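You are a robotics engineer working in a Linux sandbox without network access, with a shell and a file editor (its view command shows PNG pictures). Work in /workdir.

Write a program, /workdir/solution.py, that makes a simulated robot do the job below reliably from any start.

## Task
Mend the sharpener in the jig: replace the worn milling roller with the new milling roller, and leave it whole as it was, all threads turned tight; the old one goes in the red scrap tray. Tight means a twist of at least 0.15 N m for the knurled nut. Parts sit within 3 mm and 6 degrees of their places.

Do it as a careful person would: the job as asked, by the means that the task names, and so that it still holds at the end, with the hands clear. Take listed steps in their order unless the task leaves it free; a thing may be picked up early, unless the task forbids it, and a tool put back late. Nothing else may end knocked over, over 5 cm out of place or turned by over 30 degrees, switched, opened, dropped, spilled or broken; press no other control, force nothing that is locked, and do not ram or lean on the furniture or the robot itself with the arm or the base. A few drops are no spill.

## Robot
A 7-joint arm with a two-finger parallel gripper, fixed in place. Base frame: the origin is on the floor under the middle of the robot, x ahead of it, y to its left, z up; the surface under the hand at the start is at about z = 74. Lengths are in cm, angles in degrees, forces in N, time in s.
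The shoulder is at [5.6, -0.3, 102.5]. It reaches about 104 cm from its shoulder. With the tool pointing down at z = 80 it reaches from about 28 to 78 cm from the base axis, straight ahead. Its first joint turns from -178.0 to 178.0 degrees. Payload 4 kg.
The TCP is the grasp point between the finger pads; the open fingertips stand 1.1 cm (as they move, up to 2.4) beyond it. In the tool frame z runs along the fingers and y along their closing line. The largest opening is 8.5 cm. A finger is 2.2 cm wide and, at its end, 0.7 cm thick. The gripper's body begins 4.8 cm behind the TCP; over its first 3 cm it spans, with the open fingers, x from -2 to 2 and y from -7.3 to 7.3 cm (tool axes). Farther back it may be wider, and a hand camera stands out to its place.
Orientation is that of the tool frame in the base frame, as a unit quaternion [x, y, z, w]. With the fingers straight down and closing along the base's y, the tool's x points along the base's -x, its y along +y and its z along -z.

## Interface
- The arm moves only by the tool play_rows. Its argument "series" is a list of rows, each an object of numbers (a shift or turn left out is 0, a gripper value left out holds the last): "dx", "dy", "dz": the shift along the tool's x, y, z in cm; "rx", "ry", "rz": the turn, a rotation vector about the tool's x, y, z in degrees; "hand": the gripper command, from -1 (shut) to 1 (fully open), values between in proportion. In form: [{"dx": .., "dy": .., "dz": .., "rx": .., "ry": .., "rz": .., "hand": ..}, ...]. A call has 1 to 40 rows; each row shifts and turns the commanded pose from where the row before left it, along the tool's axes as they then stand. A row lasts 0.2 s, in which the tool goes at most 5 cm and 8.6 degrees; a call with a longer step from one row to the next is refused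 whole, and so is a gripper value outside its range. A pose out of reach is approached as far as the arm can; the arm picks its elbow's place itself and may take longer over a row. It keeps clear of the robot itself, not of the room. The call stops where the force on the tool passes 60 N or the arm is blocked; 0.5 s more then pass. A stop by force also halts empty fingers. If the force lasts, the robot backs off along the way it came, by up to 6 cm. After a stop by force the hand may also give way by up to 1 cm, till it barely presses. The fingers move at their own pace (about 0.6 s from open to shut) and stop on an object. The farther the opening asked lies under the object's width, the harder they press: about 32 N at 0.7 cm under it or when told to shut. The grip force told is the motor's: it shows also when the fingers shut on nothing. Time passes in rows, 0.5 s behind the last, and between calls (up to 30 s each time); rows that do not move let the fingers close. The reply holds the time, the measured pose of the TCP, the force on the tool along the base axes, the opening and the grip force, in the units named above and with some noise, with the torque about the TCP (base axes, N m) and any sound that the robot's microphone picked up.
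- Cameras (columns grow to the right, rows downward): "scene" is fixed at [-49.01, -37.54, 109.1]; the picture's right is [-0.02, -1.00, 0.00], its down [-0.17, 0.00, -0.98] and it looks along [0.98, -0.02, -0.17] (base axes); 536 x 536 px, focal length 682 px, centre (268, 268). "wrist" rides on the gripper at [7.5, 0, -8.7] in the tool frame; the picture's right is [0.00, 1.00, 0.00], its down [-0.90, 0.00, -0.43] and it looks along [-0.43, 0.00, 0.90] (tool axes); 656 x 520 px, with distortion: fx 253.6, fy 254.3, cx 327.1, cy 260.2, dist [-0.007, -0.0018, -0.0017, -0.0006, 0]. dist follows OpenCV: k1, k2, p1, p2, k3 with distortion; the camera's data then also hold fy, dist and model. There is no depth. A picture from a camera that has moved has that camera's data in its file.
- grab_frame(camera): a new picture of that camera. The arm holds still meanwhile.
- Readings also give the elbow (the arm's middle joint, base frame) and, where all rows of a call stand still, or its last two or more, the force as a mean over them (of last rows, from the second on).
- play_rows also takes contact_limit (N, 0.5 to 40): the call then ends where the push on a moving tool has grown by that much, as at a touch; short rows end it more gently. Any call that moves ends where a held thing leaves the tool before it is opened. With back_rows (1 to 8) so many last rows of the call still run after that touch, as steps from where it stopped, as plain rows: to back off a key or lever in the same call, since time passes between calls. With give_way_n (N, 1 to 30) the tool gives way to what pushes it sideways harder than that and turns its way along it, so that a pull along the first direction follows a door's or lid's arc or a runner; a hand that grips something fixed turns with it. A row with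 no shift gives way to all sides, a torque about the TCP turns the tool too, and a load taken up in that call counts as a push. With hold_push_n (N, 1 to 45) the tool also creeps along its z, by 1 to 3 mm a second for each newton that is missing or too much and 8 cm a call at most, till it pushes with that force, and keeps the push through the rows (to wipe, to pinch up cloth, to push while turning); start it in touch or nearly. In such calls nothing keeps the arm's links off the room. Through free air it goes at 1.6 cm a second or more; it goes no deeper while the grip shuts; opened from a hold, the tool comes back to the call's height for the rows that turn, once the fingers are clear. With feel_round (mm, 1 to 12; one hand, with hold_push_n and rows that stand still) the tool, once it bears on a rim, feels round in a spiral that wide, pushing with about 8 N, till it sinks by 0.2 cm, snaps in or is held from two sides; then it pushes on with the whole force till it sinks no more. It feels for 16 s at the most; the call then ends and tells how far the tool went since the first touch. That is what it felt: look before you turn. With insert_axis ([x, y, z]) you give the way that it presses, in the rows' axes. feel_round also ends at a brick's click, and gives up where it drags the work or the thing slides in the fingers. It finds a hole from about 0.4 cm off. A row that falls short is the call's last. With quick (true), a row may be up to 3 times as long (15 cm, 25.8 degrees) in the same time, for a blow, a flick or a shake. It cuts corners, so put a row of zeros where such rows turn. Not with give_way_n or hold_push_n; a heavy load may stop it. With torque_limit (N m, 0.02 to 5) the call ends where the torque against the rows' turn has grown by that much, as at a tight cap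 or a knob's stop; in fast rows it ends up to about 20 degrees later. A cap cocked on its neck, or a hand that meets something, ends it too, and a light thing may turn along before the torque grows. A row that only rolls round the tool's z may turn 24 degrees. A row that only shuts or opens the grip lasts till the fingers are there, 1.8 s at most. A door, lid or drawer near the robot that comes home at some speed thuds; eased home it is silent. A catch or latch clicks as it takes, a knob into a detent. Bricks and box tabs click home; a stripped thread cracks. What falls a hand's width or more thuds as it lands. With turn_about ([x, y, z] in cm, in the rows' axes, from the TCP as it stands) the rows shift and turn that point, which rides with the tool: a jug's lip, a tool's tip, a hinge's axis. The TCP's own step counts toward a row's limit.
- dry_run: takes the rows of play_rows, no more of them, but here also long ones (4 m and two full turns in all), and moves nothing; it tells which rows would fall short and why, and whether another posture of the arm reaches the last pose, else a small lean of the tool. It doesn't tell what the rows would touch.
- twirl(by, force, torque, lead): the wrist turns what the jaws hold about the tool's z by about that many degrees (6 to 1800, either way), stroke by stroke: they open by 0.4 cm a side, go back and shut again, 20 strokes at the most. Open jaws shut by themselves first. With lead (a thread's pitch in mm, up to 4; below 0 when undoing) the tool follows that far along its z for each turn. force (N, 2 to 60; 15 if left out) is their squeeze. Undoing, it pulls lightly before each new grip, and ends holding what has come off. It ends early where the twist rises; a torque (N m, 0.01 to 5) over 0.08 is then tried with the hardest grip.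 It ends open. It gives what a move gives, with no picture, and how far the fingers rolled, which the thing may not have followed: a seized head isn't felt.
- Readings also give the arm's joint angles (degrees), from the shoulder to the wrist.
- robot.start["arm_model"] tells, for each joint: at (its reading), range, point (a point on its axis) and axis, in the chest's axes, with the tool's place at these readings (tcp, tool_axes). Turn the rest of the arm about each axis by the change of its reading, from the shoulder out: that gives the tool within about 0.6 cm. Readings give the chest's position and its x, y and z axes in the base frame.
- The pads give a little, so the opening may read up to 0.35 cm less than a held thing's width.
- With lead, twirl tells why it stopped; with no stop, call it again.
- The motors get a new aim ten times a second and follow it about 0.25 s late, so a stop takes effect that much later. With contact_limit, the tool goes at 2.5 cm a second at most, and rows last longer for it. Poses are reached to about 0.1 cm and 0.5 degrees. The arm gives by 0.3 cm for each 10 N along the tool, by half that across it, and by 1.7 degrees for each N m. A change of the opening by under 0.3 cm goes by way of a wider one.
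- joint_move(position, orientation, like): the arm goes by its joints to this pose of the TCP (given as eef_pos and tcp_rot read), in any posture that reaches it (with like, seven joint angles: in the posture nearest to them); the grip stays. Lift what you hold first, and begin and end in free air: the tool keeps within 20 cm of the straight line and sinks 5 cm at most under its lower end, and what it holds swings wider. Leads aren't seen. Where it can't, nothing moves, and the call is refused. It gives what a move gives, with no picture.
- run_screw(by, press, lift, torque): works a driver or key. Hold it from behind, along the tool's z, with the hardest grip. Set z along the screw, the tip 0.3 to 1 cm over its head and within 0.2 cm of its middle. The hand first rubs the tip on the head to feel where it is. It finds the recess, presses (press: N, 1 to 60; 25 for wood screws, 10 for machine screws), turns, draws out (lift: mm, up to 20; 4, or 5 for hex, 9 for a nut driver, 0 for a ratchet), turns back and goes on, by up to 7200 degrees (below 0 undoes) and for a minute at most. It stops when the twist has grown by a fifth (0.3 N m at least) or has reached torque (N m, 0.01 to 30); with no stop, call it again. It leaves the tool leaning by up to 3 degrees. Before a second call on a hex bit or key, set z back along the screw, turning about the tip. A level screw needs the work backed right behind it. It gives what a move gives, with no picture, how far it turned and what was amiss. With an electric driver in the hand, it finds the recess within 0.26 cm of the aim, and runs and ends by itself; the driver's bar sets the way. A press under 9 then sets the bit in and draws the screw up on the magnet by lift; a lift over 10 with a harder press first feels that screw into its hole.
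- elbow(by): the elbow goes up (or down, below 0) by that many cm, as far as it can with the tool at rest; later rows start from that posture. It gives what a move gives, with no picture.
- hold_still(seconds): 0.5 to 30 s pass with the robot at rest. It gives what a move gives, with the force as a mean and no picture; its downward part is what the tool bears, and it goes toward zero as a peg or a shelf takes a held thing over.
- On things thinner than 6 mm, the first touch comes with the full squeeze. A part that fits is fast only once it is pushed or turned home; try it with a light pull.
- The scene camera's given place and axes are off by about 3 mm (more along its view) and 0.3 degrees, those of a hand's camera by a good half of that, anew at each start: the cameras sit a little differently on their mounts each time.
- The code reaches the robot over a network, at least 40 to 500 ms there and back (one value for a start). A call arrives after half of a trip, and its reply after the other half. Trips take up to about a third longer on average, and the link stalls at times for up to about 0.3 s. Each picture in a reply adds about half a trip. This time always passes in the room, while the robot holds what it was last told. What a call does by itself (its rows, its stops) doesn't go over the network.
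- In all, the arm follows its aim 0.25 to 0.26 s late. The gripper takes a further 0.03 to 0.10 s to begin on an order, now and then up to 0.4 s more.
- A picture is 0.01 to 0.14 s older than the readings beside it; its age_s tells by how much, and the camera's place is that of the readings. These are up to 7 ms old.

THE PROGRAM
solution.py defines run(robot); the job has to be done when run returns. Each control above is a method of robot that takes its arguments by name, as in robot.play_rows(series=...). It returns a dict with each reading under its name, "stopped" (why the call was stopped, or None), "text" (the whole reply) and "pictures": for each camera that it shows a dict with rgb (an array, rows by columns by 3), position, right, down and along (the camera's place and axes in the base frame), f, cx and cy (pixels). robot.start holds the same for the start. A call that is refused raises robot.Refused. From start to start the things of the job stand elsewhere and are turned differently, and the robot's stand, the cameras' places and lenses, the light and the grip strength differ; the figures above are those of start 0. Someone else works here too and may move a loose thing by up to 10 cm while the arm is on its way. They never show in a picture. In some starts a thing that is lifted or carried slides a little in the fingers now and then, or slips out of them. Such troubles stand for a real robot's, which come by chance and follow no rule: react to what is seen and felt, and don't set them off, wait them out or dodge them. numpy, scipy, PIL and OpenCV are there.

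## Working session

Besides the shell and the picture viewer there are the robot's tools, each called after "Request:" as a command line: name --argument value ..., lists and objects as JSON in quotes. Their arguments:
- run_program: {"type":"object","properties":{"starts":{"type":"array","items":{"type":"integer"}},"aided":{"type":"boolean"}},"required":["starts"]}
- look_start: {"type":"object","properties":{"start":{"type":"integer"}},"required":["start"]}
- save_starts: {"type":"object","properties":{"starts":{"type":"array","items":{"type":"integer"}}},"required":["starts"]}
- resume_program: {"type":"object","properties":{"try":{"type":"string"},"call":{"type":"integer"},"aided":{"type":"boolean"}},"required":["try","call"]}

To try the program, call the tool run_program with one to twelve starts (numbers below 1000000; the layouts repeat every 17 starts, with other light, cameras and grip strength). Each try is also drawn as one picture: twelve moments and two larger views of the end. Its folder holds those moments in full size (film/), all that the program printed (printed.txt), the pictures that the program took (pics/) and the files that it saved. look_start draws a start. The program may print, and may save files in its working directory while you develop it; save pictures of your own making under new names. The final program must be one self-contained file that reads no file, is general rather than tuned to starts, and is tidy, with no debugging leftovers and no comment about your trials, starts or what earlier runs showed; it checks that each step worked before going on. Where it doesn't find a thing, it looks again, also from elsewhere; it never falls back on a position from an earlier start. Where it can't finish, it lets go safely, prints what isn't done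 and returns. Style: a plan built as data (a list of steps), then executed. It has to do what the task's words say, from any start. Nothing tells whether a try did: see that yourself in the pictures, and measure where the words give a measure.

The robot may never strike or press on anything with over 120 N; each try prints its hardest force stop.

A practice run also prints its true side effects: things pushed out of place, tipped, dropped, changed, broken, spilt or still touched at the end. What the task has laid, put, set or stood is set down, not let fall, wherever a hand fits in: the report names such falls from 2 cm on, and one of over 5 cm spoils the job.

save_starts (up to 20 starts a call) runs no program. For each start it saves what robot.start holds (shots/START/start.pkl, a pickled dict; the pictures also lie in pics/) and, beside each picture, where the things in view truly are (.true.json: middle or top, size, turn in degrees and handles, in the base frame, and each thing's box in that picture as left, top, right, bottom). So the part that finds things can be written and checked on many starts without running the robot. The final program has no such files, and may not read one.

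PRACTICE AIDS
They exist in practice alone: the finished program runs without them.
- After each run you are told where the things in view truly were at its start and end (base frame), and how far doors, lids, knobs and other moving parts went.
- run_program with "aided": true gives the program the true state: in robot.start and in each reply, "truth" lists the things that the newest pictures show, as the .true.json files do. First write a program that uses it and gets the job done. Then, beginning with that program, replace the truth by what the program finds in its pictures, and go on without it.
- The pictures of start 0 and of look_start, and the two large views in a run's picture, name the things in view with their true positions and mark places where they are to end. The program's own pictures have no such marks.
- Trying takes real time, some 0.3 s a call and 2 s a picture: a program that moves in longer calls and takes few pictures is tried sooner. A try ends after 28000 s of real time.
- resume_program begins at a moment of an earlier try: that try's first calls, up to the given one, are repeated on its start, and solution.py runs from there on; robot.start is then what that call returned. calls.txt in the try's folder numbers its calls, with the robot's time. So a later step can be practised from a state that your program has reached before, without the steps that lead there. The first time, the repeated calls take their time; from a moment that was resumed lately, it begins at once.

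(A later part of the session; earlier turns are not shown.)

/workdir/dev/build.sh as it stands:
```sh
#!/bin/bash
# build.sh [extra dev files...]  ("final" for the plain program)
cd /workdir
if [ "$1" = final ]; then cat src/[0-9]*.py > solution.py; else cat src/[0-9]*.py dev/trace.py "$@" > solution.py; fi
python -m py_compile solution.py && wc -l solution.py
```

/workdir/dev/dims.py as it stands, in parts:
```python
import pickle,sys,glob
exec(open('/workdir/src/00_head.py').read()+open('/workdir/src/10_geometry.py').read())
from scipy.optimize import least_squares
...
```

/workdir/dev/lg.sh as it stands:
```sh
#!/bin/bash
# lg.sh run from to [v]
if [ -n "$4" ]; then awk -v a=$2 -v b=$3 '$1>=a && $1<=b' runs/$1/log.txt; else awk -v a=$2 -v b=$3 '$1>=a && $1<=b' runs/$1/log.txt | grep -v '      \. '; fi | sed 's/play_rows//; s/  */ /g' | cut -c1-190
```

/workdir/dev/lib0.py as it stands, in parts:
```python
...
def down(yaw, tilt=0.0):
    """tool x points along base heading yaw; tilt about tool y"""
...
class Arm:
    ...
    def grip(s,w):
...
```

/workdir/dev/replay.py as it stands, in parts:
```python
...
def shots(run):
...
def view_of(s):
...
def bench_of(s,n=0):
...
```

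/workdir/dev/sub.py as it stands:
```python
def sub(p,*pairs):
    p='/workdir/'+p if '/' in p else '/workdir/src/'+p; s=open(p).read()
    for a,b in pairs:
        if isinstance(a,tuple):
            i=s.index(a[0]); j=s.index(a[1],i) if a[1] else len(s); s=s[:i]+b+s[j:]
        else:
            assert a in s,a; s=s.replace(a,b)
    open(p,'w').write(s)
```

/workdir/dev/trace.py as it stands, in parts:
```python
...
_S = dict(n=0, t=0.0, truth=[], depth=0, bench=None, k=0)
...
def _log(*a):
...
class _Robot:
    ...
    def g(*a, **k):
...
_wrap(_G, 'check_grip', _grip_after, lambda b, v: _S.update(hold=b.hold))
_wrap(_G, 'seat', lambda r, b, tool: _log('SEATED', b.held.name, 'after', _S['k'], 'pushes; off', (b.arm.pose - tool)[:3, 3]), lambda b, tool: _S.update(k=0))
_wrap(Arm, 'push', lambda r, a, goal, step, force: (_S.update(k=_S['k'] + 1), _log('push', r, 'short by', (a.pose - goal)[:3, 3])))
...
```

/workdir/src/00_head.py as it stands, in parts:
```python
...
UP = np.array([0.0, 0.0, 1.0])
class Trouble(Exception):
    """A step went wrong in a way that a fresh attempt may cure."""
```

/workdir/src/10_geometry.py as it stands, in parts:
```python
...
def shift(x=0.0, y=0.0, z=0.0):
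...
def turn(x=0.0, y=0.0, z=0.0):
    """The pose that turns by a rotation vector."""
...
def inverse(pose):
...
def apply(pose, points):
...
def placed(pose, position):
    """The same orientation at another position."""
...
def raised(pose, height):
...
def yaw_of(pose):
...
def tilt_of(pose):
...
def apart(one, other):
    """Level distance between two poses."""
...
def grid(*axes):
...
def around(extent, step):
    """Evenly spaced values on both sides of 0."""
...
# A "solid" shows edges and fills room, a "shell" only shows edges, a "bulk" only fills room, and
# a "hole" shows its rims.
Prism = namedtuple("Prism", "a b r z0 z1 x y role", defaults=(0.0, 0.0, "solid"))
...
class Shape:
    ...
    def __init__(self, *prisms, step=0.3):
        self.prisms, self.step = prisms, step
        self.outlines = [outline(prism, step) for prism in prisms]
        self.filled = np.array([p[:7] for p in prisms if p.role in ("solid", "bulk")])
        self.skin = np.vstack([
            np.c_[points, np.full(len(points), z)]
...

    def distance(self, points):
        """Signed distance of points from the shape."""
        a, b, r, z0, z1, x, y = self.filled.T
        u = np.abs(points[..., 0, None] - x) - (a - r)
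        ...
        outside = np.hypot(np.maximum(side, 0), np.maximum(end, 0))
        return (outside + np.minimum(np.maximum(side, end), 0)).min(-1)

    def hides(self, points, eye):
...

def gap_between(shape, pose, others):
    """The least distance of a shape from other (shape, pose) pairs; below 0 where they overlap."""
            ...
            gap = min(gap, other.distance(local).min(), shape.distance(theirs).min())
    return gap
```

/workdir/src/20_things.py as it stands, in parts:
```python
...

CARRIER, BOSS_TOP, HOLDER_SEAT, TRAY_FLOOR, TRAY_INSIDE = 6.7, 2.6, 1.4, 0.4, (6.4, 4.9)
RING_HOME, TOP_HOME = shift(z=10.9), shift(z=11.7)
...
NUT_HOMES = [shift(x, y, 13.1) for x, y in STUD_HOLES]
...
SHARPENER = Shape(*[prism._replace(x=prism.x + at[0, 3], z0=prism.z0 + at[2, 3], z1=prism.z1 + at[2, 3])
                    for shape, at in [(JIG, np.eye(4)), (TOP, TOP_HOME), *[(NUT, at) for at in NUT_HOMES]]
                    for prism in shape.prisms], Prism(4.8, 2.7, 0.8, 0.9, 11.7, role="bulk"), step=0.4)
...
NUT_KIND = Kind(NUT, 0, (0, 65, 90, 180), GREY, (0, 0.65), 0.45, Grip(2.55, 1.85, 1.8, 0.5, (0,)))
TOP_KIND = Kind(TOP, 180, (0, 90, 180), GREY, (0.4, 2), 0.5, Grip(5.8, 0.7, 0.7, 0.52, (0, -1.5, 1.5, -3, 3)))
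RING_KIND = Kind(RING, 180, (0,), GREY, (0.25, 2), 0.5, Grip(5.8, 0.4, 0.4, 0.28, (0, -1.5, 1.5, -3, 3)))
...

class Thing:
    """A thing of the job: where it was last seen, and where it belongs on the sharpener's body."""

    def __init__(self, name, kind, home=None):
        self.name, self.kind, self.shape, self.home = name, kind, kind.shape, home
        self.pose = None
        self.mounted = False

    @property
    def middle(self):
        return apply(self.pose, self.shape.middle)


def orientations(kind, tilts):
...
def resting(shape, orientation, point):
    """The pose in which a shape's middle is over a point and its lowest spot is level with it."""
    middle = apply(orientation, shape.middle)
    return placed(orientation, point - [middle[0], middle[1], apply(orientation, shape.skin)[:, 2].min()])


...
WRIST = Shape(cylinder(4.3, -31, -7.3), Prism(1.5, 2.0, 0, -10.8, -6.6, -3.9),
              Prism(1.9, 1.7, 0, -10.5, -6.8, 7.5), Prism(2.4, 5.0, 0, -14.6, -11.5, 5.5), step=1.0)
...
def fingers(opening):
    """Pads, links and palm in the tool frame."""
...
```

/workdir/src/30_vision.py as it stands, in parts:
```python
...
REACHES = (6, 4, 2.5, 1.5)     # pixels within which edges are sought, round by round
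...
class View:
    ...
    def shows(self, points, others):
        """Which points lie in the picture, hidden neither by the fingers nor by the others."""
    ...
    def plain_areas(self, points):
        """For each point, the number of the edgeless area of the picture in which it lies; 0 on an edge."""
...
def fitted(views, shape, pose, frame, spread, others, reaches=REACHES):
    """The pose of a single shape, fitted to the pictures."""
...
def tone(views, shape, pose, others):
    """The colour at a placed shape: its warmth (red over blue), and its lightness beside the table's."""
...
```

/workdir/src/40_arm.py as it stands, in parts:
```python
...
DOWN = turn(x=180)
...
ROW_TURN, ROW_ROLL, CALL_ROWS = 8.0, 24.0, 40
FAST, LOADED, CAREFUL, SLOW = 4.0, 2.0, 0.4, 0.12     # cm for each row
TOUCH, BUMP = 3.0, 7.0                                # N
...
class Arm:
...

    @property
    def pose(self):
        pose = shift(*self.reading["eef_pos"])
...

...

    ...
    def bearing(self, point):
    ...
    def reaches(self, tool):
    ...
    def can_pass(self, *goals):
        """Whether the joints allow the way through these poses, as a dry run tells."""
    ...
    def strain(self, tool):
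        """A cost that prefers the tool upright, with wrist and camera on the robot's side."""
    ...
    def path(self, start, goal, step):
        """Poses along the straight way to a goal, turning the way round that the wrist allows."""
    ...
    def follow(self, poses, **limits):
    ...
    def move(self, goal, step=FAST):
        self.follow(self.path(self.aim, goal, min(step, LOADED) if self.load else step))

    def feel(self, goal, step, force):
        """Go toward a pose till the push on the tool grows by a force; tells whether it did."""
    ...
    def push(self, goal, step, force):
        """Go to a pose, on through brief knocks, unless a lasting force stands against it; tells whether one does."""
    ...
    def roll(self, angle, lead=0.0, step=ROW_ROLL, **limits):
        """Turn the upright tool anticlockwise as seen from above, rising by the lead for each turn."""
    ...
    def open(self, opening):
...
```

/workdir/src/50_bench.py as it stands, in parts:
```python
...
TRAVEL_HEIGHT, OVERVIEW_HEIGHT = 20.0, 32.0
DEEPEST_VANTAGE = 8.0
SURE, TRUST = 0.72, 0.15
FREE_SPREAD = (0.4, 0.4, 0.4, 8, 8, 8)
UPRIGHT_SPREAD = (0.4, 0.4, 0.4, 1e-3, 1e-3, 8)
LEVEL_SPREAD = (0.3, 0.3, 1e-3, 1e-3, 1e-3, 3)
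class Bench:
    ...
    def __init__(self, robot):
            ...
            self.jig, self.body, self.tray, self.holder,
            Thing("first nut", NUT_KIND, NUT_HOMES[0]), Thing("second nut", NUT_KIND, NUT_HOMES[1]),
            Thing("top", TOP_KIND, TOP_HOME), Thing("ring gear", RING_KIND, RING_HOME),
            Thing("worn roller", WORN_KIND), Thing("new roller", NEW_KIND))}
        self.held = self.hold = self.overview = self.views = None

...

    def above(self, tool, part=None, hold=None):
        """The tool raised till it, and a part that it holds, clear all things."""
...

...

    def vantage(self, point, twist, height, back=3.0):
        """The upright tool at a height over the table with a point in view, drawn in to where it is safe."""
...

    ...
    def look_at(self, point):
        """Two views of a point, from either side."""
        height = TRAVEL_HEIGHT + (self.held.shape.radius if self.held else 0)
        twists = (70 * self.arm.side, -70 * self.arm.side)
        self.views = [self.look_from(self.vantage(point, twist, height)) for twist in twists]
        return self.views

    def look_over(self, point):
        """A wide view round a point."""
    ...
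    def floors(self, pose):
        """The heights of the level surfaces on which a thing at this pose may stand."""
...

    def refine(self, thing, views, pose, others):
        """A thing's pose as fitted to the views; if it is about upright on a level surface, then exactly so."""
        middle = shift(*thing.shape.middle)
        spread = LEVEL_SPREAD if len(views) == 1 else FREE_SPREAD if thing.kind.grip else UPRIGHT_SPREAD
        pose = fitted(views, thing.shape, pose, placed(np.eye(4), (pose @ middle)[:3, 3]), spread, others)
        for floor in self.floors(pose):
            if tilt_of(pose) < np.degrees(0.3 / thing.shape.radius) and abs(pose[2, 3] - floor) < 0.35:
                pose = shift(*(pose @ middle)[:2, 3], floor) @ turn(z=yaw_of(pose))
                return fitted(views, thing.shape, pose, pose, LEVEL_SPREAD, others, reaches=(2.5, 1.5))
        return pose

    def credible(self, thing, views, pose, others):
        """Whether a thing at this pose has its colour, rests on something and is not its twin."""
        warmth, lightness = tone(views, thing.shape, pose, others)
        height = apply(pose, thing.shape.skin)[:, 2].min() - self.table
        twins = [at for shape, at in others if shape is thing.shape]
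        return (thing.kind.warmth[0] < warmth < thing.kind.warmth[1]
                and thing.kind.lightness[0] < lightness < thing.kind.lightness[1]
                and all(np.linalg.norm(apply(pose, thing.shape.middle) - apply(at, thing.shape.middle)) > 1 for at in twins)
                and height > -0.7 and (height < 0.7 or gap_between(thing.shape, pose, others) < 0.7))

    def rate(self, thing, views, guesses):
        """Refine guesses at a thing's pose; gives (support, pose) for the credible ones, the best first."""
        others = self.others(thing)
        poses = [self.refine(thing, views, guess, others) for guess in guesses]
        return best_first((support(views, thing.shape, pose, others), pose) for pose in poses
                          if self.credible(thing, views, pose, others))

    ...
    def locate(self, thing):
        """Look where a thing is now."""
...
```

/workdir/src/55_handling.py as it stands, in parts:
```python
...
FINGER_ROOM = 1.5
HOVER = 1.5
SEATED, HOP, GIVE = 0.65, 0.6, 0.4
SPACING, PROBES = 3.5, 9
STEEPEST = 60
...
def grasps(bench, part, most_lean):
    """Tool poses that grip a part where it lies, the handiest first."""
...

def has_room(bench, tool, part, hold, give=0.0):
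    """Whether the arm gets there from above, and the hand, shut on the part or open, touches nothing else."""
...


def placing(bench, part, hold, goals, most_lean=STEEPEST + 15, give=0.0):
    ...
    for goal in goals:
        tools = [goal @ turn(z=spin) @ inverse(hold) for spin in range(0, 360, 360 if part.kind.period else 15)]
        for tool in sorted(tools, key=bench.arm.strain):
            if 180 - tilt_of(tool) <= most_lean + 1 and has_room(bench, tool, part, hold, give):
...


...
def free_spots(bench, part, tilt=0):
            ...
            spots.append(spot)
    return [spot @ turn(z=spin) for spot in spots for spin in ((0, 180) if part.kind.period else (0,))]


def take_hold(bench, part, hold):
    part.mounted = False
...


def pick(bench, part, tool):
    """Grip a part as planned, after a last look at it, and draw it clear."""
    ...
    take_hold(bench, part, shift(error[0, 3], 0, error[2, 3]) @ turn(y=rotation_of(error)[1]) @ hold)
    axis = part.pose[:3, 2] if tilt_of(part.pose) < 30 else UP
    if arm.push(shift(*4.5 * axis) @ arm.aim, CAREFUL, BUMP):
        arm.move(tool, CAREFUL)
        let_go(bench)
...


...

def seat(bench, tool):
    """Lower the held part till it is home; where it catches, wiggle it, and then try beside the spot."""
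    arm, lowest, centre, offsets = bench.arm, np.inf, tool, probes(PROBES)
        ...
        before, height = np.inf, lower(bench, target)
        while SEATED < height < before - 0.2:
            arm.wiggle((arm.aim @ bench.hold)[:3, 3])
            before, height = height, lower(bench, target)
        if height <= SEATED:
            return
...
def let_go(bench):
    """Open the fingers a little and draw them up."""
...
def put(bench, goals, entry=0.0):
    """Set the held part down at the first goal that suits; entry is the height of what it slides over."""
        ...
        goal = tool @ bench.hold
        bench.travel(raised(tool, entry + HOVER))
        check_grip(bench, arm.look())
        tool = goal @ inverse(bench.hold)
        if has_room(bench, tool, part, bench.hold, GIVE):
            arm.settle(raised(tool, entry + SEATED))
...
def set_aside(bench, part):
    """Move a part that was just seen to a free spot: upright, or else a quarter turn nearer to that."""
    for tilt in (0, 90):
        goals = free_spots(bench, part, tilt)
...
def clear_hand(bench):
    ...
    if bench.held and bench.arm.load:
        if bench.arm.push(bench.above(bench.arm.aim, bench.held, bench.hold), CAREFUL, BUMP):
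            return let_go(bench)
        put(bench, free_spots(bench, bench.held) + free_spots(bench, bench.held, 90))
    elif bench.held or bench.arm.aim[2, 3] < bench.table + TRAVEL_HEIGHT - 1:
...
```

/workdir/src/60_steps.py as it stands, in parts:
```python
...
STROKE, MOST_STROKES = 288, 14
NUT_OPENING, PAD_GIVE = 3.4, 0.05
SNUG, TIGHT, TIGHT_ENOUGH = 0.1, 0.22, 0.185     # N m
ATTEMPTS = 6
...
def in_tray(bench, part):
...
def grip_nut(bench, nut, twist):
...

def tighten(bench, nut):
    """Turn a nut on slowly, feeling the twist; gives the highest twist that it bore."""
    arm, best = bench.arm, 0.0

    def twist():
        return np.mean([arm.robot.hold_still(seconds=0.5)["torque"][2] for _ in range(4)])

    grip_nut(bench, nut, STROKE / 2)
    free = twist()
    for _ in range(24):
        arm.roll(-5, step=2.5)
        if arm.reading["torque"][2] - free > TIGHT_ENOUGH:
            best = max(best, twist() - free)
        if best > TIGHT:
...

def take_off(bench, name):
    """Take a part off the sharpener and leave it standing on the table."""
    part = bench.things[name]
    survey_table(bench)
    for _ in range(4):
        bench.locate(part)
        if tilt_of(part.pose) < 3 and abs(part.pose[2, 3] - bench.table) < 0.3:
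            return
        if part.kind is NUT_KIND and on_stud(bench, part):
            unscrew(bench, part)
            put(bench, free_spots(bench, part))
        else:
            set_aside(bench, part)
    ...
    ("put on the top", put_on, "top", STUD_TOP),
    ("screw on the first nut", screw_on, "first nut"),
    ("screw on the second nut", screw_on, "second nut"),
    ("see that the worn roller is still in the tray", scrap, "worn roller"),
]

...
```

```bash
cd /workdir; cp -r src /tmp/src_017; cat > /tmp/ed.py <<'EOF'
exec(open('/workdir/dev/sub.py').read())
sub('10_geometry.py',
('''# a "hole" shows its rims.''','''# a "hole" shows its rims and takes room away.'''),
('''        self.filled = np.array([p[:7] for p in prisms if p.role in ("solid", "bulk")])
''','''        self.sizes = np.array([prism[:7] for prism in prisms])
        self.filled = np.array([prism.role in ("solid", "bulk") for prism in prisms])
        self.hollow = np.array([prism.role == "hole" for prism in prisms])
'''),
('self.filled.T','self.sizes.T'),
('''        return (outside + np.minimum(np.maximum(side, end), 0)).min(-1)
''','''        each = outside + np.minimum(np.maximum(side, end), 0)
        return np.maximum(each[..., self.filled].min(-1), -each[..., self.hollow].min(-1, initial=np.inf))
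'''),
('''def gap_between(shape, pose, others):''','''def bottom(shape, pose):
    return apply(pose, shape.skin)[:, 2].min()


def gap_between(shape, pose, others):'''),
('''    return gap

''','''    return gap
'''))
sub('20_things.py',
('(6.4, 4.9)','(6.8, 5.3)'),
(('class Thing:','    @property\n    def middle'),'''class Thing:
    """A thing of the job, and where it was last seen.

    Its home is its pose on the sharpener's body; its stand is where it best waits on the table:
    so far beside the jig, away from the tray, and so far ahead of it.
    """

    def __init__(self, name, kind, home=None, stand=(10, -11)):
        self.name, self.kind, self.shape, self.home, self.stand = name, kind, kind.shape, home, stand
        self.pose = None
        self.mounted = False

'''),
('apply(orientation, shape.skin)[:, 2].min()])','bottom(shape, orientation)])'))
sub('40_arm.py',
('FAST, LOADED, CAREFUL, SLOW = 4.0, 2.0, 0.4, 0.12     # cm','FAST, STEADY, CAREFUL, SLOW = 4.0, 1.0, 0.4, 0.12     # cm'),
('min(step, LOADED) if self.load else step','step'))
sub('50_bench.py',
('DEEPEST_VANTAGE = 8.0\n','CARRY_HEIGHT, CLEARANCE = 3.2, 1.2\nCELL, CELLS = 0.4, 300\nDEEPEST_VANTAGE = 8.0\n'),
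('''            Thing("first nut", NUT_KIND, NUT_HOMES[0]), Thing("second nut", NUT_KIND, NUT_HOMES[1]),
            Thing("top", TOP_KIND, TOP_HOME), Thing("ring gear", RING_KIND, RING_HOME),
''','''            Thing("first nut", NUT_KIND, NUT_HOMES[0], (22, -10)), Thing("second nut", NUT_KIND, NUT_HOMES[1], (16, -10)),
            Thing("top", TOP_KIND, TOP_HOME, (28, -2)), Thing("ring gear", RING_KIND, RING_HOME, (16, 0)),
'''),
(('    def above(','    def vantage('),'''    def above(self, tool):
        """The tool raised into the free air over all things."""
        return raised(tool, max(self.table + TRAVEL_HEIGHT - tool[2, 3], 0))

    def travel(self, goal):
        """Bring the empty hand to a pose by way of the free air, and feel the way down."""
        for tool in (self.arm.aim, goal):
            above = self.above(tool)
            if not np.allclose(above, self.arm.aim, atol=0.02):
                self.arm.move(above)
        if above[2, 3] > goal[2, 3] + 0.05 and self.arm.feel(goal, CAREFUL, BUMP):
            raise Trouble("something is in the way")

    def lifts(self, tools):
        """How far each tool pose must be raised for the hand and its load to pass over all things."""
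        def cells(points):
            return tuple(np.clip((points - self.jig.middle)[:, :2] / CELL + CELLS / 2, 0, CELLS - 1).astype(int).T)

        relief = np.full((CELLS, CELLS), self.table + CARRY_HEIGHT)
        points = np.vstack([apply(pose, shape.skin) for shape, pose in self.others(self.held)])
        np.maximum.at(relief, cells(points), points[:, 2] + CLEARANCE)
        relief = ndimage.maximum_filter(relief, 1 + 2 * round(CLEARANCE / CELL))
        skin = np.vstack([WRIST.skin, fingers(self.arm.opening).skin, apply(self.hold, self.held.shape.skin)])
        return np.array([np.max(relief[cells(points)] - points[:, 2]) for points in (apply(tool, skin) for tool in tools)])

    def carry(self, goal):
        """Bring the held part to a pose, slowly and no higher than it must go, so that a slip does little harm."""
        arm = self.arm
        tools = arm.path(arm.aim, goal, STEADY)
        heights = np.array([tool[2, 3] for tool in tools]) + self.lifts(tools)
        heights[[0, -1]] = np.maximum(heights[[0, -1]], [arm.aim[2, 3], goal[2, 3]])
        heights = ndimage.maximum_filter1d(heights, 3)
        heights = np.minimum(np.maximum.accumulate(heights), np.maximum.accumulate(heights[::-1])[::-1])
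        poses = [arm.aim]
        for tool in [raised(tool, height - tool[2, 3]) for tool, height in zip(tools, heights)] + [goal]:
            poses += arm.path(poses[-1], tool, 2 * STEADY)[1:]
        if arm.follow(poses, contact_limit=BUMP):
            raise Trouble(f"something is in the way of the {self.held.name}")

'''),
('''        height = TRAVEL_HEIGHT + (self.held.shape.radius if self.held else 0)
''',''),
('self.vantage(point, twist, height)) for twist in twists','self.vantage(point, twist, TRAVEL_HEIGHT)) for twist in twists'),
(('    def refine(','    def rate('),'''    def refine(self, thing, views, pose, others):
        """A thing's pose as fitted to the views; if it is about upright on a level surface, then exactly so."""
        def fit_about_middle(start, spread, reaches):
            return fitted(views, thing.shape, start, shift(*apply(start, thing.shape.middle)), spread, others, reaches)

        free = FREE_SPREAD if thing.kind.grip else UPRIGHT_SPREAD if thing.shape is SHARPENER else LEVEL_SPREAD
        pose = fit_about_middle(pose, free if len(views) > 1 else LEVEL_SPREAD, REACHES)
        for floor in self.floors(pose):
            if tilt_of(pose) < np.degrees(0.3 / thing.shape.radius) and abs(pose[2, 3] - floor) < 0.35:
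                upright = shift(*apply(pose, thing.shape.middle)[:2], floor) @ turn(z=yaw_of(pose))
                return fit_about_middle(upright, LEVEL_SPREAD, REACHES[2:])
        sunk = self.table - bottom(thing.shape, pose)
        if thing.kind.grip and sunk > 0:
            return fit_about_middle(raised(pose, sunk), LEVEL_SPREAD, REACHES[2:])
        return pose

    def credible(self, thing, views, pose, others):
        """Whether a thing at this pose has its colour, rests on something, and is neither its twin nor inside another."""
        warmth, lightness = tone(views, thing.shape, pose, others)
        middle, skin = apply(pose, thing.shape.middle), apply(pose, thing.shape.skin)
        return (thing.kind.warmth[0] < warmth < thing.kind.warmth[1]
                and thing.kind.lightness[0] < lightness < thing.kind.lightness[1]
                and all(np.linalg.norm(middle - apply(at, shape.middle)) > 1 for shape, at in others if shape is thing.shape)
                and all(shape.distance(apply(inverse(at), skin)).min() > -OVERLAP for shape, at in others)
                and (skin[:, 2].min() < self.table + 0.7 or gap_between(thing.shape, pose, others) < 0.7))

'''),
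('SURE, TRUST = 0.72, 0.15','SURE, TRUST, OVERLAP = 0.72, 0.15, 0.45'))
sub('55_handling.py',
('SPACING, PROBES = 3.5, 9','SPACING, PROBES = 2.5, 9'),
(('def has_room(','def take_hold('),'''def has_room(bench, tool, part, give=0.0):
    """Whether the arm gets there from above, and the hand, shut on the part or open, touches nothing else."""
    if not (bench.arm.reaches(tool) and bench.arm.reaches(bench.above(tool))):
        return False
    width = part.kind.grip.width
    hand = [(WRIST, 0.6 - give), (fingers(width), 0.04 - give), (fingers(width + FINGER_ROOM), 0.04 - give)]
    return (all(bottom(shape, tool) > bench.table + margin for shape, margin in hand)
            and all(gap_between(shape, tool, bench.others(part)) > margin for shape, margin in hand)
            and (tilt_of(tool) > 160 or bench.arm.can_pass(bench.above(tool), tool)))


def placing(bench, part, hold, goals, most_lean=STEEPEST + 15, give=0.0):
    """The handiest tool pose that brings a part, held so, to the first goal that allows it; or None."""
    arm, twist = bench.arm, bench.arm.twist(part.pose @ inverse(hold))
    for goal in goals:
        spins = range(0, 360, part.kind.period or 15)
        tools = [goal @ turn(z=spin) @ inverse(hold) for spin in spins]
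        for tool in sorted(tools, key=lambda tool: arm.strain(tool) + abs(arm.twist(tool) - twist) / 60):
            if 180 - tilt_of(tool) <= most_lean + 1 and has_room(bench, tool, part, give):
                return tool
    return None


def plan_grasp(bench, part, goals, most_lean):
    """A tool pose that grips a part so that it can be brought to one of the goals; or None."""
    for tool in grasps(bench, part, most_lean) if goals else []:
        if placing(bench, part, inverse(tool) @ part.pose, goals, most_lean) is not None and has_room(bench, tool, part):
            return tool
    return None


def beside_jig(bench, aside, ahead):
    """A point of the table, so far to the side away from the tray and so far ahead of the jig."""
    side = -np.sign(apply(inverse(bench.jig.pose), bench.tray.middle)[0])
    return apply(bench.jig.pose, [side * aside, ahead, 0])


def survey_table(bench):
    """Take the wide view from which free spots are chosen."""
    bench.overview = bench.look_over(beside_jig(bench, 16, -7))


def free_spots(bench, part, tilt=0):
    """Poses for a part on bare table within reach, the nearest to its stand first."""
    jig, view, others = bench.jig.pose, bench.overview, bench.others(part)
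    wish = beside_jig(bench, *part.stand)
    points = apply(jig, grid(around(30, 2), range(-18, 3, 2), [0]))
    table = 1 + np.bincount(view.plain_areas(points))[1:].argmax()
    half = np.ptp(part.shape.skin, axis=0)[:2] / 2 + 1.2 if tilt == 0 else [part.shape.radius + 1.5] * 2
    patch = apply(placed(jig, 0), grid(around(half[0], 0.3), around(half[1], 0.3), [0]))
    spots = []
    for point in sorted(points, key=lambda at: np.linalg.norm(at - wish)):
        facing = turn(z=bench.arm.bearing(point))
        spot = resting(part.shape, facing @ turn(y=-tilt) if tilt else placed(jig, 0), point)
        if (len(spots) < 4 and all(apart(spot, other) > 4.5 for other in spots)
                and bench.arm.reaches(bench.above(placed(facing @ DOWN, point)))
                and np.all(view.plain_areas(point + patch) == table)
                and gap_between(part.shape, spot, others) > SPACING and view.shows(point + patch, others).all()):
            spots.append(spot)
    return spots


'''),
('''        spins = range(0, 360, part.kind.period or 15)
        tools = [goal @ turn(z=spin) @ inverse(hold) for spin in spins]
''','''        tools = [goal @ turn(z=spin) @ inverse(hold) for spin in range(0, 360, 360 if part.kind.period else 15)]
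'''),
('''    return spots

''','''    return [spot @ turn(z=spin) for spot in spots for spin in ((0, 180) if part.kind.period else (0,))]

'''),
('''def pick(bench, part, tool):''','''def draw_clear(bench):
    """Draw the held part off whatever it sits on or over; tells whether it came."""
    pose = bench.arm.aim @ bench.hold
    axis = pose[:3, 2] if tilt_of(pose) < 30 else UP
    return not bench.arm.push(shift(*axis * max(bench.lifts([bench.arm.aim])[0], HOP)) @ bench.arm.aim, CAREFUL, BUMP)


def pick(bench, part, tool):'''),
('''    axis = part.pose[:3, 2] if tilt_of(part.pose) < 30 else UP
    if arm.push(shift(*4.5 * axis) @ arm.aim, CAREFUL, BUMP):
''','''    if not draw_clear(bench):
'''),
('''def seat(bench, tool):''','''def seat(bench, tool, slack):'''),
('while SEATED < height < before - 0.2:','while slack / 5 < height < before - 0.2:'),
('if height <= SEATED:','if height <= slack:'),
('bench.travel(raised(tool, entry + HOVER))','bench.carry(raised(tool, entry + HOVER))'),
('has_room(bench, tool, part, bench.hold, GIVE)','has_room(bench, tool, part, GIVE)'),
('seat(bench, tool)\n','seat(bench, tool, min(SEATED, 0.55 * entry))\n'),
('''upright, or else a quarter turn nearer to that."""
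    for tilt in (0, 90):''','''upright, a quarter turn nearer to that, or as it lies."""
    for tilt in (0, 90, tilt_of(part.pose)):'''),
('''        if bench.arm.push(bench.above(bench.arm.aim, bench.held, bench.hold), CAREFUL, BUMP):
            return let_go(bench)
        put(''','''        if not draw_clear(bench):
            return let_go(bench)
        put('''))
sub('60_steps.py',
('SNUG, TIGHT, TIGHT_ENOUGH = 0.1, 0.22, 0.185','SNUG, TIGHT, TIGHT_ENOUGH = 0.1, 0.3, 0.24'),
(('def tighten(','def take_off('),'''def tighten(bench, nut):
    """Turn a nut on bit by bit, feeling the twist; gives the highest twist that it bore twice."""
    twists = [0.0]
    grip_nut(bench, nut, STROKE / 2)
    for _ in range(30):
        bench.arm.roll(-5, step=2.5)
        twists = sorted(twists + [bench.arm.reading["torque"][2]])
        if twists[-2] > TIGHT:
            break
    return twists[-2]


'''),
('''    part = bench.things[name]
    if apart(part.pose, bench.tray.pose) > 3:
        bench.locate(bench.tray)
    bench.locate(part)
    if in_tray(bench, part):
        return
    floor = raised(bench.tray.pose, TRAY_FLOOR)
    goals = [floor] + [resting(part.shape, floor @ turn(z=spin) @ turn(y=90), floor[:3, 3]) for spin in (0, 180)]
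''','''    part = bench.things[name]
    survey_table(bench)
    if apart(part.pose, bench.tray.pose) > 3:
        bench.locate(bench.tray)
    bench.locate(part)
    if in_tray(bench, part):
        return
    floor = raised(bench.tray.pose, TRAY_FLOOR)
    goals = [floor] + [resting(part.shape, floor @ turn(z=spin) @ turn(y=90), floor[:3, 3]) for spin in range(0, 360, 30)]
'''),
('''    ("screw on the first nut", screw_on, "first nut"),
    ("screw on the second nut", screw_on, "second nut"),
''','''    ("screw on the second nut", screw_on, "second nut"),
    ("screw on the first nut", screw_on, "first nut"),
'''))
sub('dev/trace.py',
("lambda r, b, tool: _log('SEATED'","lambda r, b, tool, sl: _log('SEATED'"),("lambda b, tool: _S.update(k=0)","lambda b, tool, sl: _S.update(k=0)"))
EOF
python /tmp/ed.py && dev/build.sh; cat dev/t7.py; grep -n "printed\|Trouble\|!!" runs/017_start8/log.txt | cut -c1-160 | head -20
```

```text
1528 solution.py
exec(open('/workdir/dev/replay.py').read())
ims=[]
for n in (3,4,5,6,9,11):
    S=[s for s in shots(f'015_start{n}') if s['cam']=='wrist' and s['reading']['eef_pos'][2]>104]
    s=[x for x in S if x['things']['roller holder'][0] is not None][0]; v=view_of(s); b=bench_of(s,n); b.overview=v
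    t0=time.time()
    for name in ('first nut','second nut','top','ring gear'):
        p=b.things[name]; g=free_spots(b,p); tool=plan_grasp(b,p,g,60)
        print(n,name,len(g),[apply(inverse(b.jig.pose),x[:3,3])[:2].round() for x in g[::2 if p.kind.period else 1]],None if tool is None else (round(180-tilt_of(tool)),round(b.arm.twist(tool))),'%.1f'%(time.time()-t0))
        if g: p.pose=g[0]; p.mounted=False
    print('   ',[round(b.arm.twist(b.arm.aim))], b.vantage(beside_jig(b,9,-7),145,32,0)[:3,3]-beside_jig(b,9,-7))
```

```bash
cd /workdir; cat > dev/t7.py <<'EOF'
exec(open('/workdir/dev/replay.py').read())
import os
for n in range(17):
    run=[r for r in (f'017_start{n}',f'015_start{n}',f'014_start{n}',f'013_start{n}') if os.path.exists(f'/workdir/runs/{r}/shots.bin')]
    if not run: print(n,'none'); continue
    s=None
    for x in shots(run[0]):
        if x['cam']=='wrist' and x['reading']['eef_pos'][2]>104 and x['things']['roller holder'][0] is not None: s=x; break
    v=view_of(s); b=bench_of(s,n); b.overview=v
    t0=time.time(); out=[]
    for name in ('first nut','second nut','top','ring gear'):
        p=b.things[name]; g=free_spots(b,p); tool=plan_grasp(b,p,g,60)
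        out.append('%s %d %s %s'%(name[:4],len(g),apply(inverse(b.jig.pose),g[0][:3,3])[:2].round() if g else None,None if tool is None else (round(180-tilt_of(tool)),round(b.arm.twist(tool)))))
        if g: p.pose=g[0]; p.mounted=False
    print(n,' | '.join(out),'r %.0f'%np.linalg.norm((b.jig.pose[:3,3]-b.arm.base)[:2]),'%.1f'%(time.time()-t0))
EOF
python dev/t7.py; dev/lg.sh 017_start8 225 330 | head -50
```

```text
0 firs 4 [-20.  -8.] (0, 128) | seco 4 [-14. -10.] (0, 137) | top 8 [-26.   2.] (0, 94) | ring 8 [ -4. -12.] (0, 94) r 51 0.8
1 firs 4 [-22. -10.] (0, 149) | seco 4 [-16. -10.] (0, 127) | top 8 [-28.  -2.] (0, 93) | ring 8 [ -6. -12.] (0, 93) r 56 0.5
2 firs 4 [-22. -10.] (0, 135) | seco 4 [-16. -10.] (0, 143) | top 8 [-28.  -2.] (0, 98) | ring 8 [ -6. -12.] (0, 98) r 61 0.6
3 firs 4 [-22. -10.] (0, 131) | seco 4 [-16. -10.] (0, 139) | top 8 [-28.  -2.] (0, 105) | ring 6 [ -6. -12.] (0, 105) r 52 0.4
4 firs 4 [-22. -10.] (0, 127) | seco 4 [-16. -10.] (0, 134) | top 8 [-28.  -2.] (0, 102) | ring 8 [ -6. -12.] (0, 102) r 62 0.4
5 firs 4 [-20.  -8.] (0, 137) | seco 4 [-14. -10.] (0, 145) | top 8 [-26.   2.] (0, 93) | ring 8 [ -4. -12.] (0, 93) r 56 0.5
6 firs 4 [-22. -10.] (0, 149) | seco 4 [-16. -10.] (0, 126) | top 8 [-26.  -2.] (0, 93) | ring 8 [ -6. -12.] (0, 93) r 66 0.4
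7 firs 4 [-22. -10.] (0, 124) | seco 4 [-16. -10.] (0, 131) | top 8 [-28.  -2.] (0, 93) | ring 8 [ -6. -12.] (0, 93) r 66 0.4
8 firs 4 [-22. -10.] (0, 133) | seco 4 [-16. -10.] (0, 140) | top 8 [-28.  -2.] (0, 107) | ring 6 [ -6. -12.] (0, 107) r 63 0.4
9 firs 4 [-18.  -8.] (0, 135) | seco 4 [-14. -12.] (0, 142) | top 8 [-22.   2.] (0, 102) | ring 8 [ -4. -12.] (0, 102) r 62 0.7
10 firs 4 [-22. -10.] (0, 135) | seco 4 [-16. -10.] (0, 142) | top 8 [-28.  -2.] (0, 98) | ring 8 [ -6. -12.] (0, 98) r 61 0.4
11 firs 4 [-18.  -8.] (0, 140) | seco 4 [-14. -12.] (0, 148) | top 8 [-24.   2.] (0, 99) | ring 8 [ -4. -12.] (0, 99) r 56 0.5
12 firs 4 [-22. -10.] (0, 137) | seco 4 [-16. -10.] (0, 144) | top 8 [-28.  -2.] (0, 107) | ring 6 [ -6. -12.] (0, 107) r 63 0.4
13 firs 4 [-22. -10.] (0, 124) | seco 4 [-16. -10.] (0, 131) | top 8 [-28.  -2.] (0, 97) | ring 8 [ -6. -12.] (0, 97) r 66 0.5
14 firs 4 [-22. -10.] (0, 146) | seco 4 [-16. -10.] (0, 123) | top 8 [-28.  -2.] (0, -92) | ring 4 [ -6. -12.] (0, -92) r 61 0.5
15 firs 4 [-22. -10.] (0, 150) | seco 4 [-16. -10.] (0, 127) | top 8 [-28.  -2.] (0, 107) | ring 6 [ -6. -12.] (0, 107) r 63 0.4
16 firs 4 [-22. -10.] (0, 134) | seco 4 [-16. -10.] (0, 141) | top 8 [-28.  -2.] (0, 102) | ring 6 [ -6. -12.] (0, 102) r 67 0.4
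 234 527.0 push False short by [-0.03 -0.06 0.12]
 234 527.0 PUT ring gear [ 40.28 -34.53 74.01] t0.0 y-134.9
 239 540.5 grip ring gear moved [-0.06 0.06 -0.06] tip 0.0 support 0.84 ERR [-0.03 0.06 0.03] true tilt 0 dyaw -0.0
 246 549.8 push True short by [ 0. -0.01 0.73]
 253 560.5 rate ring gear 2 views 1 guesses [0.78] [ 40.27 -34.4 74.01] t0.0 y-134.7 tone [0.04 0.88] ERR [0.07 0.1 0.01] true tilt 0 dyaw 0.3
 253 560.5 recognise ring gear True cpu 0.1
 253 560.5 ===== find the worn roller
 257 567.3 examine [ 36.16 -55.79 74.01] t0.0 y-134.9 in jig [-0.02 0.06] corr [ 0.04 0.02 -0.16] [ 0.19 0.03 -0.1 ] ERR [0.06 0.11 0.06] true tilt 0 dyaw 0.1 {'body': 0.69}
 257 567.3 rate worn roller 2 views 2 guesses [0.87] [ 35.35 -55.04 80.71] t0.0 y-134.5 tone [0.68 0.21] ERR [0.05 0.06 0.01] true tilt 0
 257 567.3 ===== put the worn roller in the tray
 261 574.7 rate scrap tray 2 views 1 guesses [0.76] [ 26.22 -74.15 74.01] t0.0 y45.0 tone [0.57 0.27] ERR [ 0.02 0.05 -0.04] true tilt 0 dyaw -0.0
 261 574.7 recognise scrap tray True cpu 0.1
 265 583.0 examine [ 36.12 -55.8 74.01] t0.0 y-134.8 in jig [0. 0.05] corr [ 0.04 0.02 -0.16] [ 0.19 0.03 -0.1 ] ERR [0.02 0.1 0.06] true tilt 0 dyaw 0.2 {'body': 0.71, 'worn r': 0.79}
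 279 583.0 plan worn roller 3 goals [ 34.8 -54.26 87.33] lean 30 twist 10 cpu 1.1
 279 583.0 PICK worn roller
 288 603.3 push False short by [ 0.04 -0.17 -0.13]
 288 603.3 PUT worn roller [ 26.22 -74.15 74.41] t0.0 y45.0
 293 616.5 grip worn roller moved [-0.1 0.01 -0.06] tip 0.3 support 0.63 ERR [ 0.05 0.03 -0.02] true tilt 0
 300 625.5 push True short by [ 0.13 -0.03 0.65]
 307 636.2 rate scrap tray 2 views 1 guesses [0.64] [ 26.11 -74.54 73.53] t0.0 y44.9 tone [0.57 0.28] ERR [-0.09 -0.34 -0.52] true tilt 0 dyaw -0.1
 307 636.2 rate scrap tray 2 views 4 guesses [0.57 0.56 0.5 0.37] [ 26.18 -74.46 73.57] t0.0 y44.8 tone [0.56 0.3 ] ERR [-0.02 -0.26 -0.48] true tilt 0 dyaw -0.2
 307 636.2 recognise scrap tray True cpu 1.4
 311 643.6 rate worn roller 2 views 1 guesses [0.91] [ 26.31 -74.26 74.46] t0.8 y-120.9 tone [0.82 0.26] ERR [-0. -0.02 0.06] true tilt 0
 311 643.6 recognise worn roller True cpu 0.1
 315 649.4 rate scrap tray 2 views 1 guesses [0.64] [ 26.02 -74.36 74.01] t0.0 y45.0 tone [0.58 0.26] ERR [-0.18 -0.16 -0.04] true tilt 0 dyaw 0.0
 315 649.4 rate scrap tray 2 views 4 guesses [0.76 0.76 0.64 0.37] [ 26.23 -74.16 74.01] t0.0 y45.0 tone [0.56 0.27] ERR [ 0.03 0.04 -0.04] true tilt 0 dyaw -0.0
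 315 649.4 recognise scrap tray True cpu 1.4
 319 656.5 rate worn roller 2 views 1 guesses [0.87] [ 26.3 -74.2 74.41] t0.0 y-121.9 tone [0.82 0.26] ERR [-0. -0. 0.01] true tilt 0
 319 656.5 recognise worn roller True cpu 0.1
 319 656.5 ===== put in the new roller
 325 666.8 examine [ 36.14 -55.82 74.01] t0.0 y-134.7 in jig [-0.01 0.07] corr [ 0.04 0.02 -0.16] [ 0.19 0.03 -0.1 ] ERR [0.04 0.08 0.06] true tilt 0 dyaw 0.3 {'body': 0.73}
 329 673.4 rate roller holder 2 views 1 guesses [0.86] [ 17.58 -52.33 74.01] t0.0 y47.3 tone [0.35 1.01] ERR [-0.02 0.17 0.01] true tilt 0 dyaw 0.3
 329 673.4 recognise roller holder True cpu 0.1
```

```bash
cd /workdir; python - <<'EOF'
exec(open('/workdir/dev/sub.py').read())
sub('50_bench.py',('(22, -10)','(26, -8)'),('NUT_HOMES[1], (16, -10)','NUT_HOMES[1], (26, -2)'),('(28, -2)','(16, -10)'))
EOF
python dev/t7.py
```

```text
0 firs 4 [-24.  -4.] (0, 128) | seco 4 [-28.  -0.] (0, 137) | top 8 [ -8. -12.] (0, 94) | ring 8 [-16.   2.] (0, 94) r 51 0.8
1 firs 4 [-26.  -8.] (0, 149) | seco 4 [-26.  -2.] (0, 127) | top 8 [-16. -10.] (0, 93) | ring 8 [-16.  -0.] (0, 93) r 56 0.5
2 firs 4 [-26.  -8.] (0, 135) | seco 4 [-26.  -2.] (0, 143) | top 8 [-16. -10.] (0, 98) | ring 8 [-16.  -0.] (0, 98) r 61 0.5
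3 firs 4 [-26.  -8.] (0, 131) | seco 4 [-26.  -2.] (0, 139) | top 8 [-16. -10.] (0, 105) | ring 6 [-16.  -0.] (0, 105) r 52 0.5
4 firs 4 [-26.  -8.] (0, 127) | seco 4 [-26.  -2.] (0, 134) | top 8 [-16. -10.] (0, 102) | ring 8 [-16.  -0.] (0, 102) r 62 0.5
5 firs 4 [-24.  -4.] (0, 137) | seco 4 [-28.  -0.] (0, 145) | top 8 [ -8. -12.] (0, 93) | ring 8 [-16.   2.] (0, 93) r 56 0.8
6 firs 4 [-26.  -6.] (0, 149) | seco 4 [-22.  -2.] (0, 126) | top 8 [-16. -10.] (0, 93) | ring 8 [ -2. -12.] (0, 93) r 66 0.7
7 firs 4 [-26.  -8.] (0, 124) | seco 4 [-26.  -2.] (0, 131) | top 8 [-16. -10.] (0, 93) | ring 8 [-16.  -0.] (0, 93) r 66 0.5
8 firs 4 [-26.  -8.] (0, 133) | seco 4 [-26.  -2.] (0, 140) | top 8 [-16. -10.] (0, 107) | ring 6 [-16.  -0.] (0, 107) r 63 0.5
9 firs 4 [-22.  -4.] (0, 135) | seco 4 [-26.  -0.] (0, 142) | top 8 [-10. -12.] (0, 102) | ring 4 [24. -6.] (0, 102) r 62 0.8
10 firs 4 [-26.  -8.] (0, 135) | seco 4 [-26.  -2.] (0, 142) | top 8 [-16. -10.] (0, 98) | ring 8 [-16.  -0.] (0, 98) r 61 0.5
11 firs 4 [-22.  -4.] (0, 140) | seco 4 [-26.  -0.] (0, 148) | top 8 [ -8. -12.] (0, 99) | ring 6 [ 20. -16.] (0, 99) r 56 0.9
12 firs 4 [-26.  -8.] (0, 137) | seco 4 [-26.  -2.] (0, 144) | top 8 [-16. -10.] (0, 107) | ring 6 [-16.  -0.] (0, 107) r 63 0.5
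13 firs 4 [-26.  -8.] (0, 124) | seco 4 [-26.  -2.] (0, 131) | top 8 [-16. -10.] (0, 97) | ring 8 [-16.  -0.] (0, 97) r 66 0.5
14 firs 4 [-26.  -8.] (0, 146) | seco 4 [-26.  -2.] (0, 123) | top 8 [-16. -10.] (0, -92) | ring 4 [-16.  -0.] (0, -92) r 61 0.6
15 firs 4 [-26.  -8.] (0, 150) | seco 4 [-26.  -2.] (0, 127) | top 8 [-16. -10.] (0, 107) | ring 6 [-16.  -0.] (0, 107) r 63 0.5
16 firs 4 [-26.  -8.] (0, 134) | seco 4 [-26.  -2.] (0, 141) | top 8 [-16. -10.] (0, 102) | ring 8 [-16.  -0.] (0, 102) r 67 0.5
```

```bash
cd /workdir; dev/build.sh
```

```text
1528 solution.py
```

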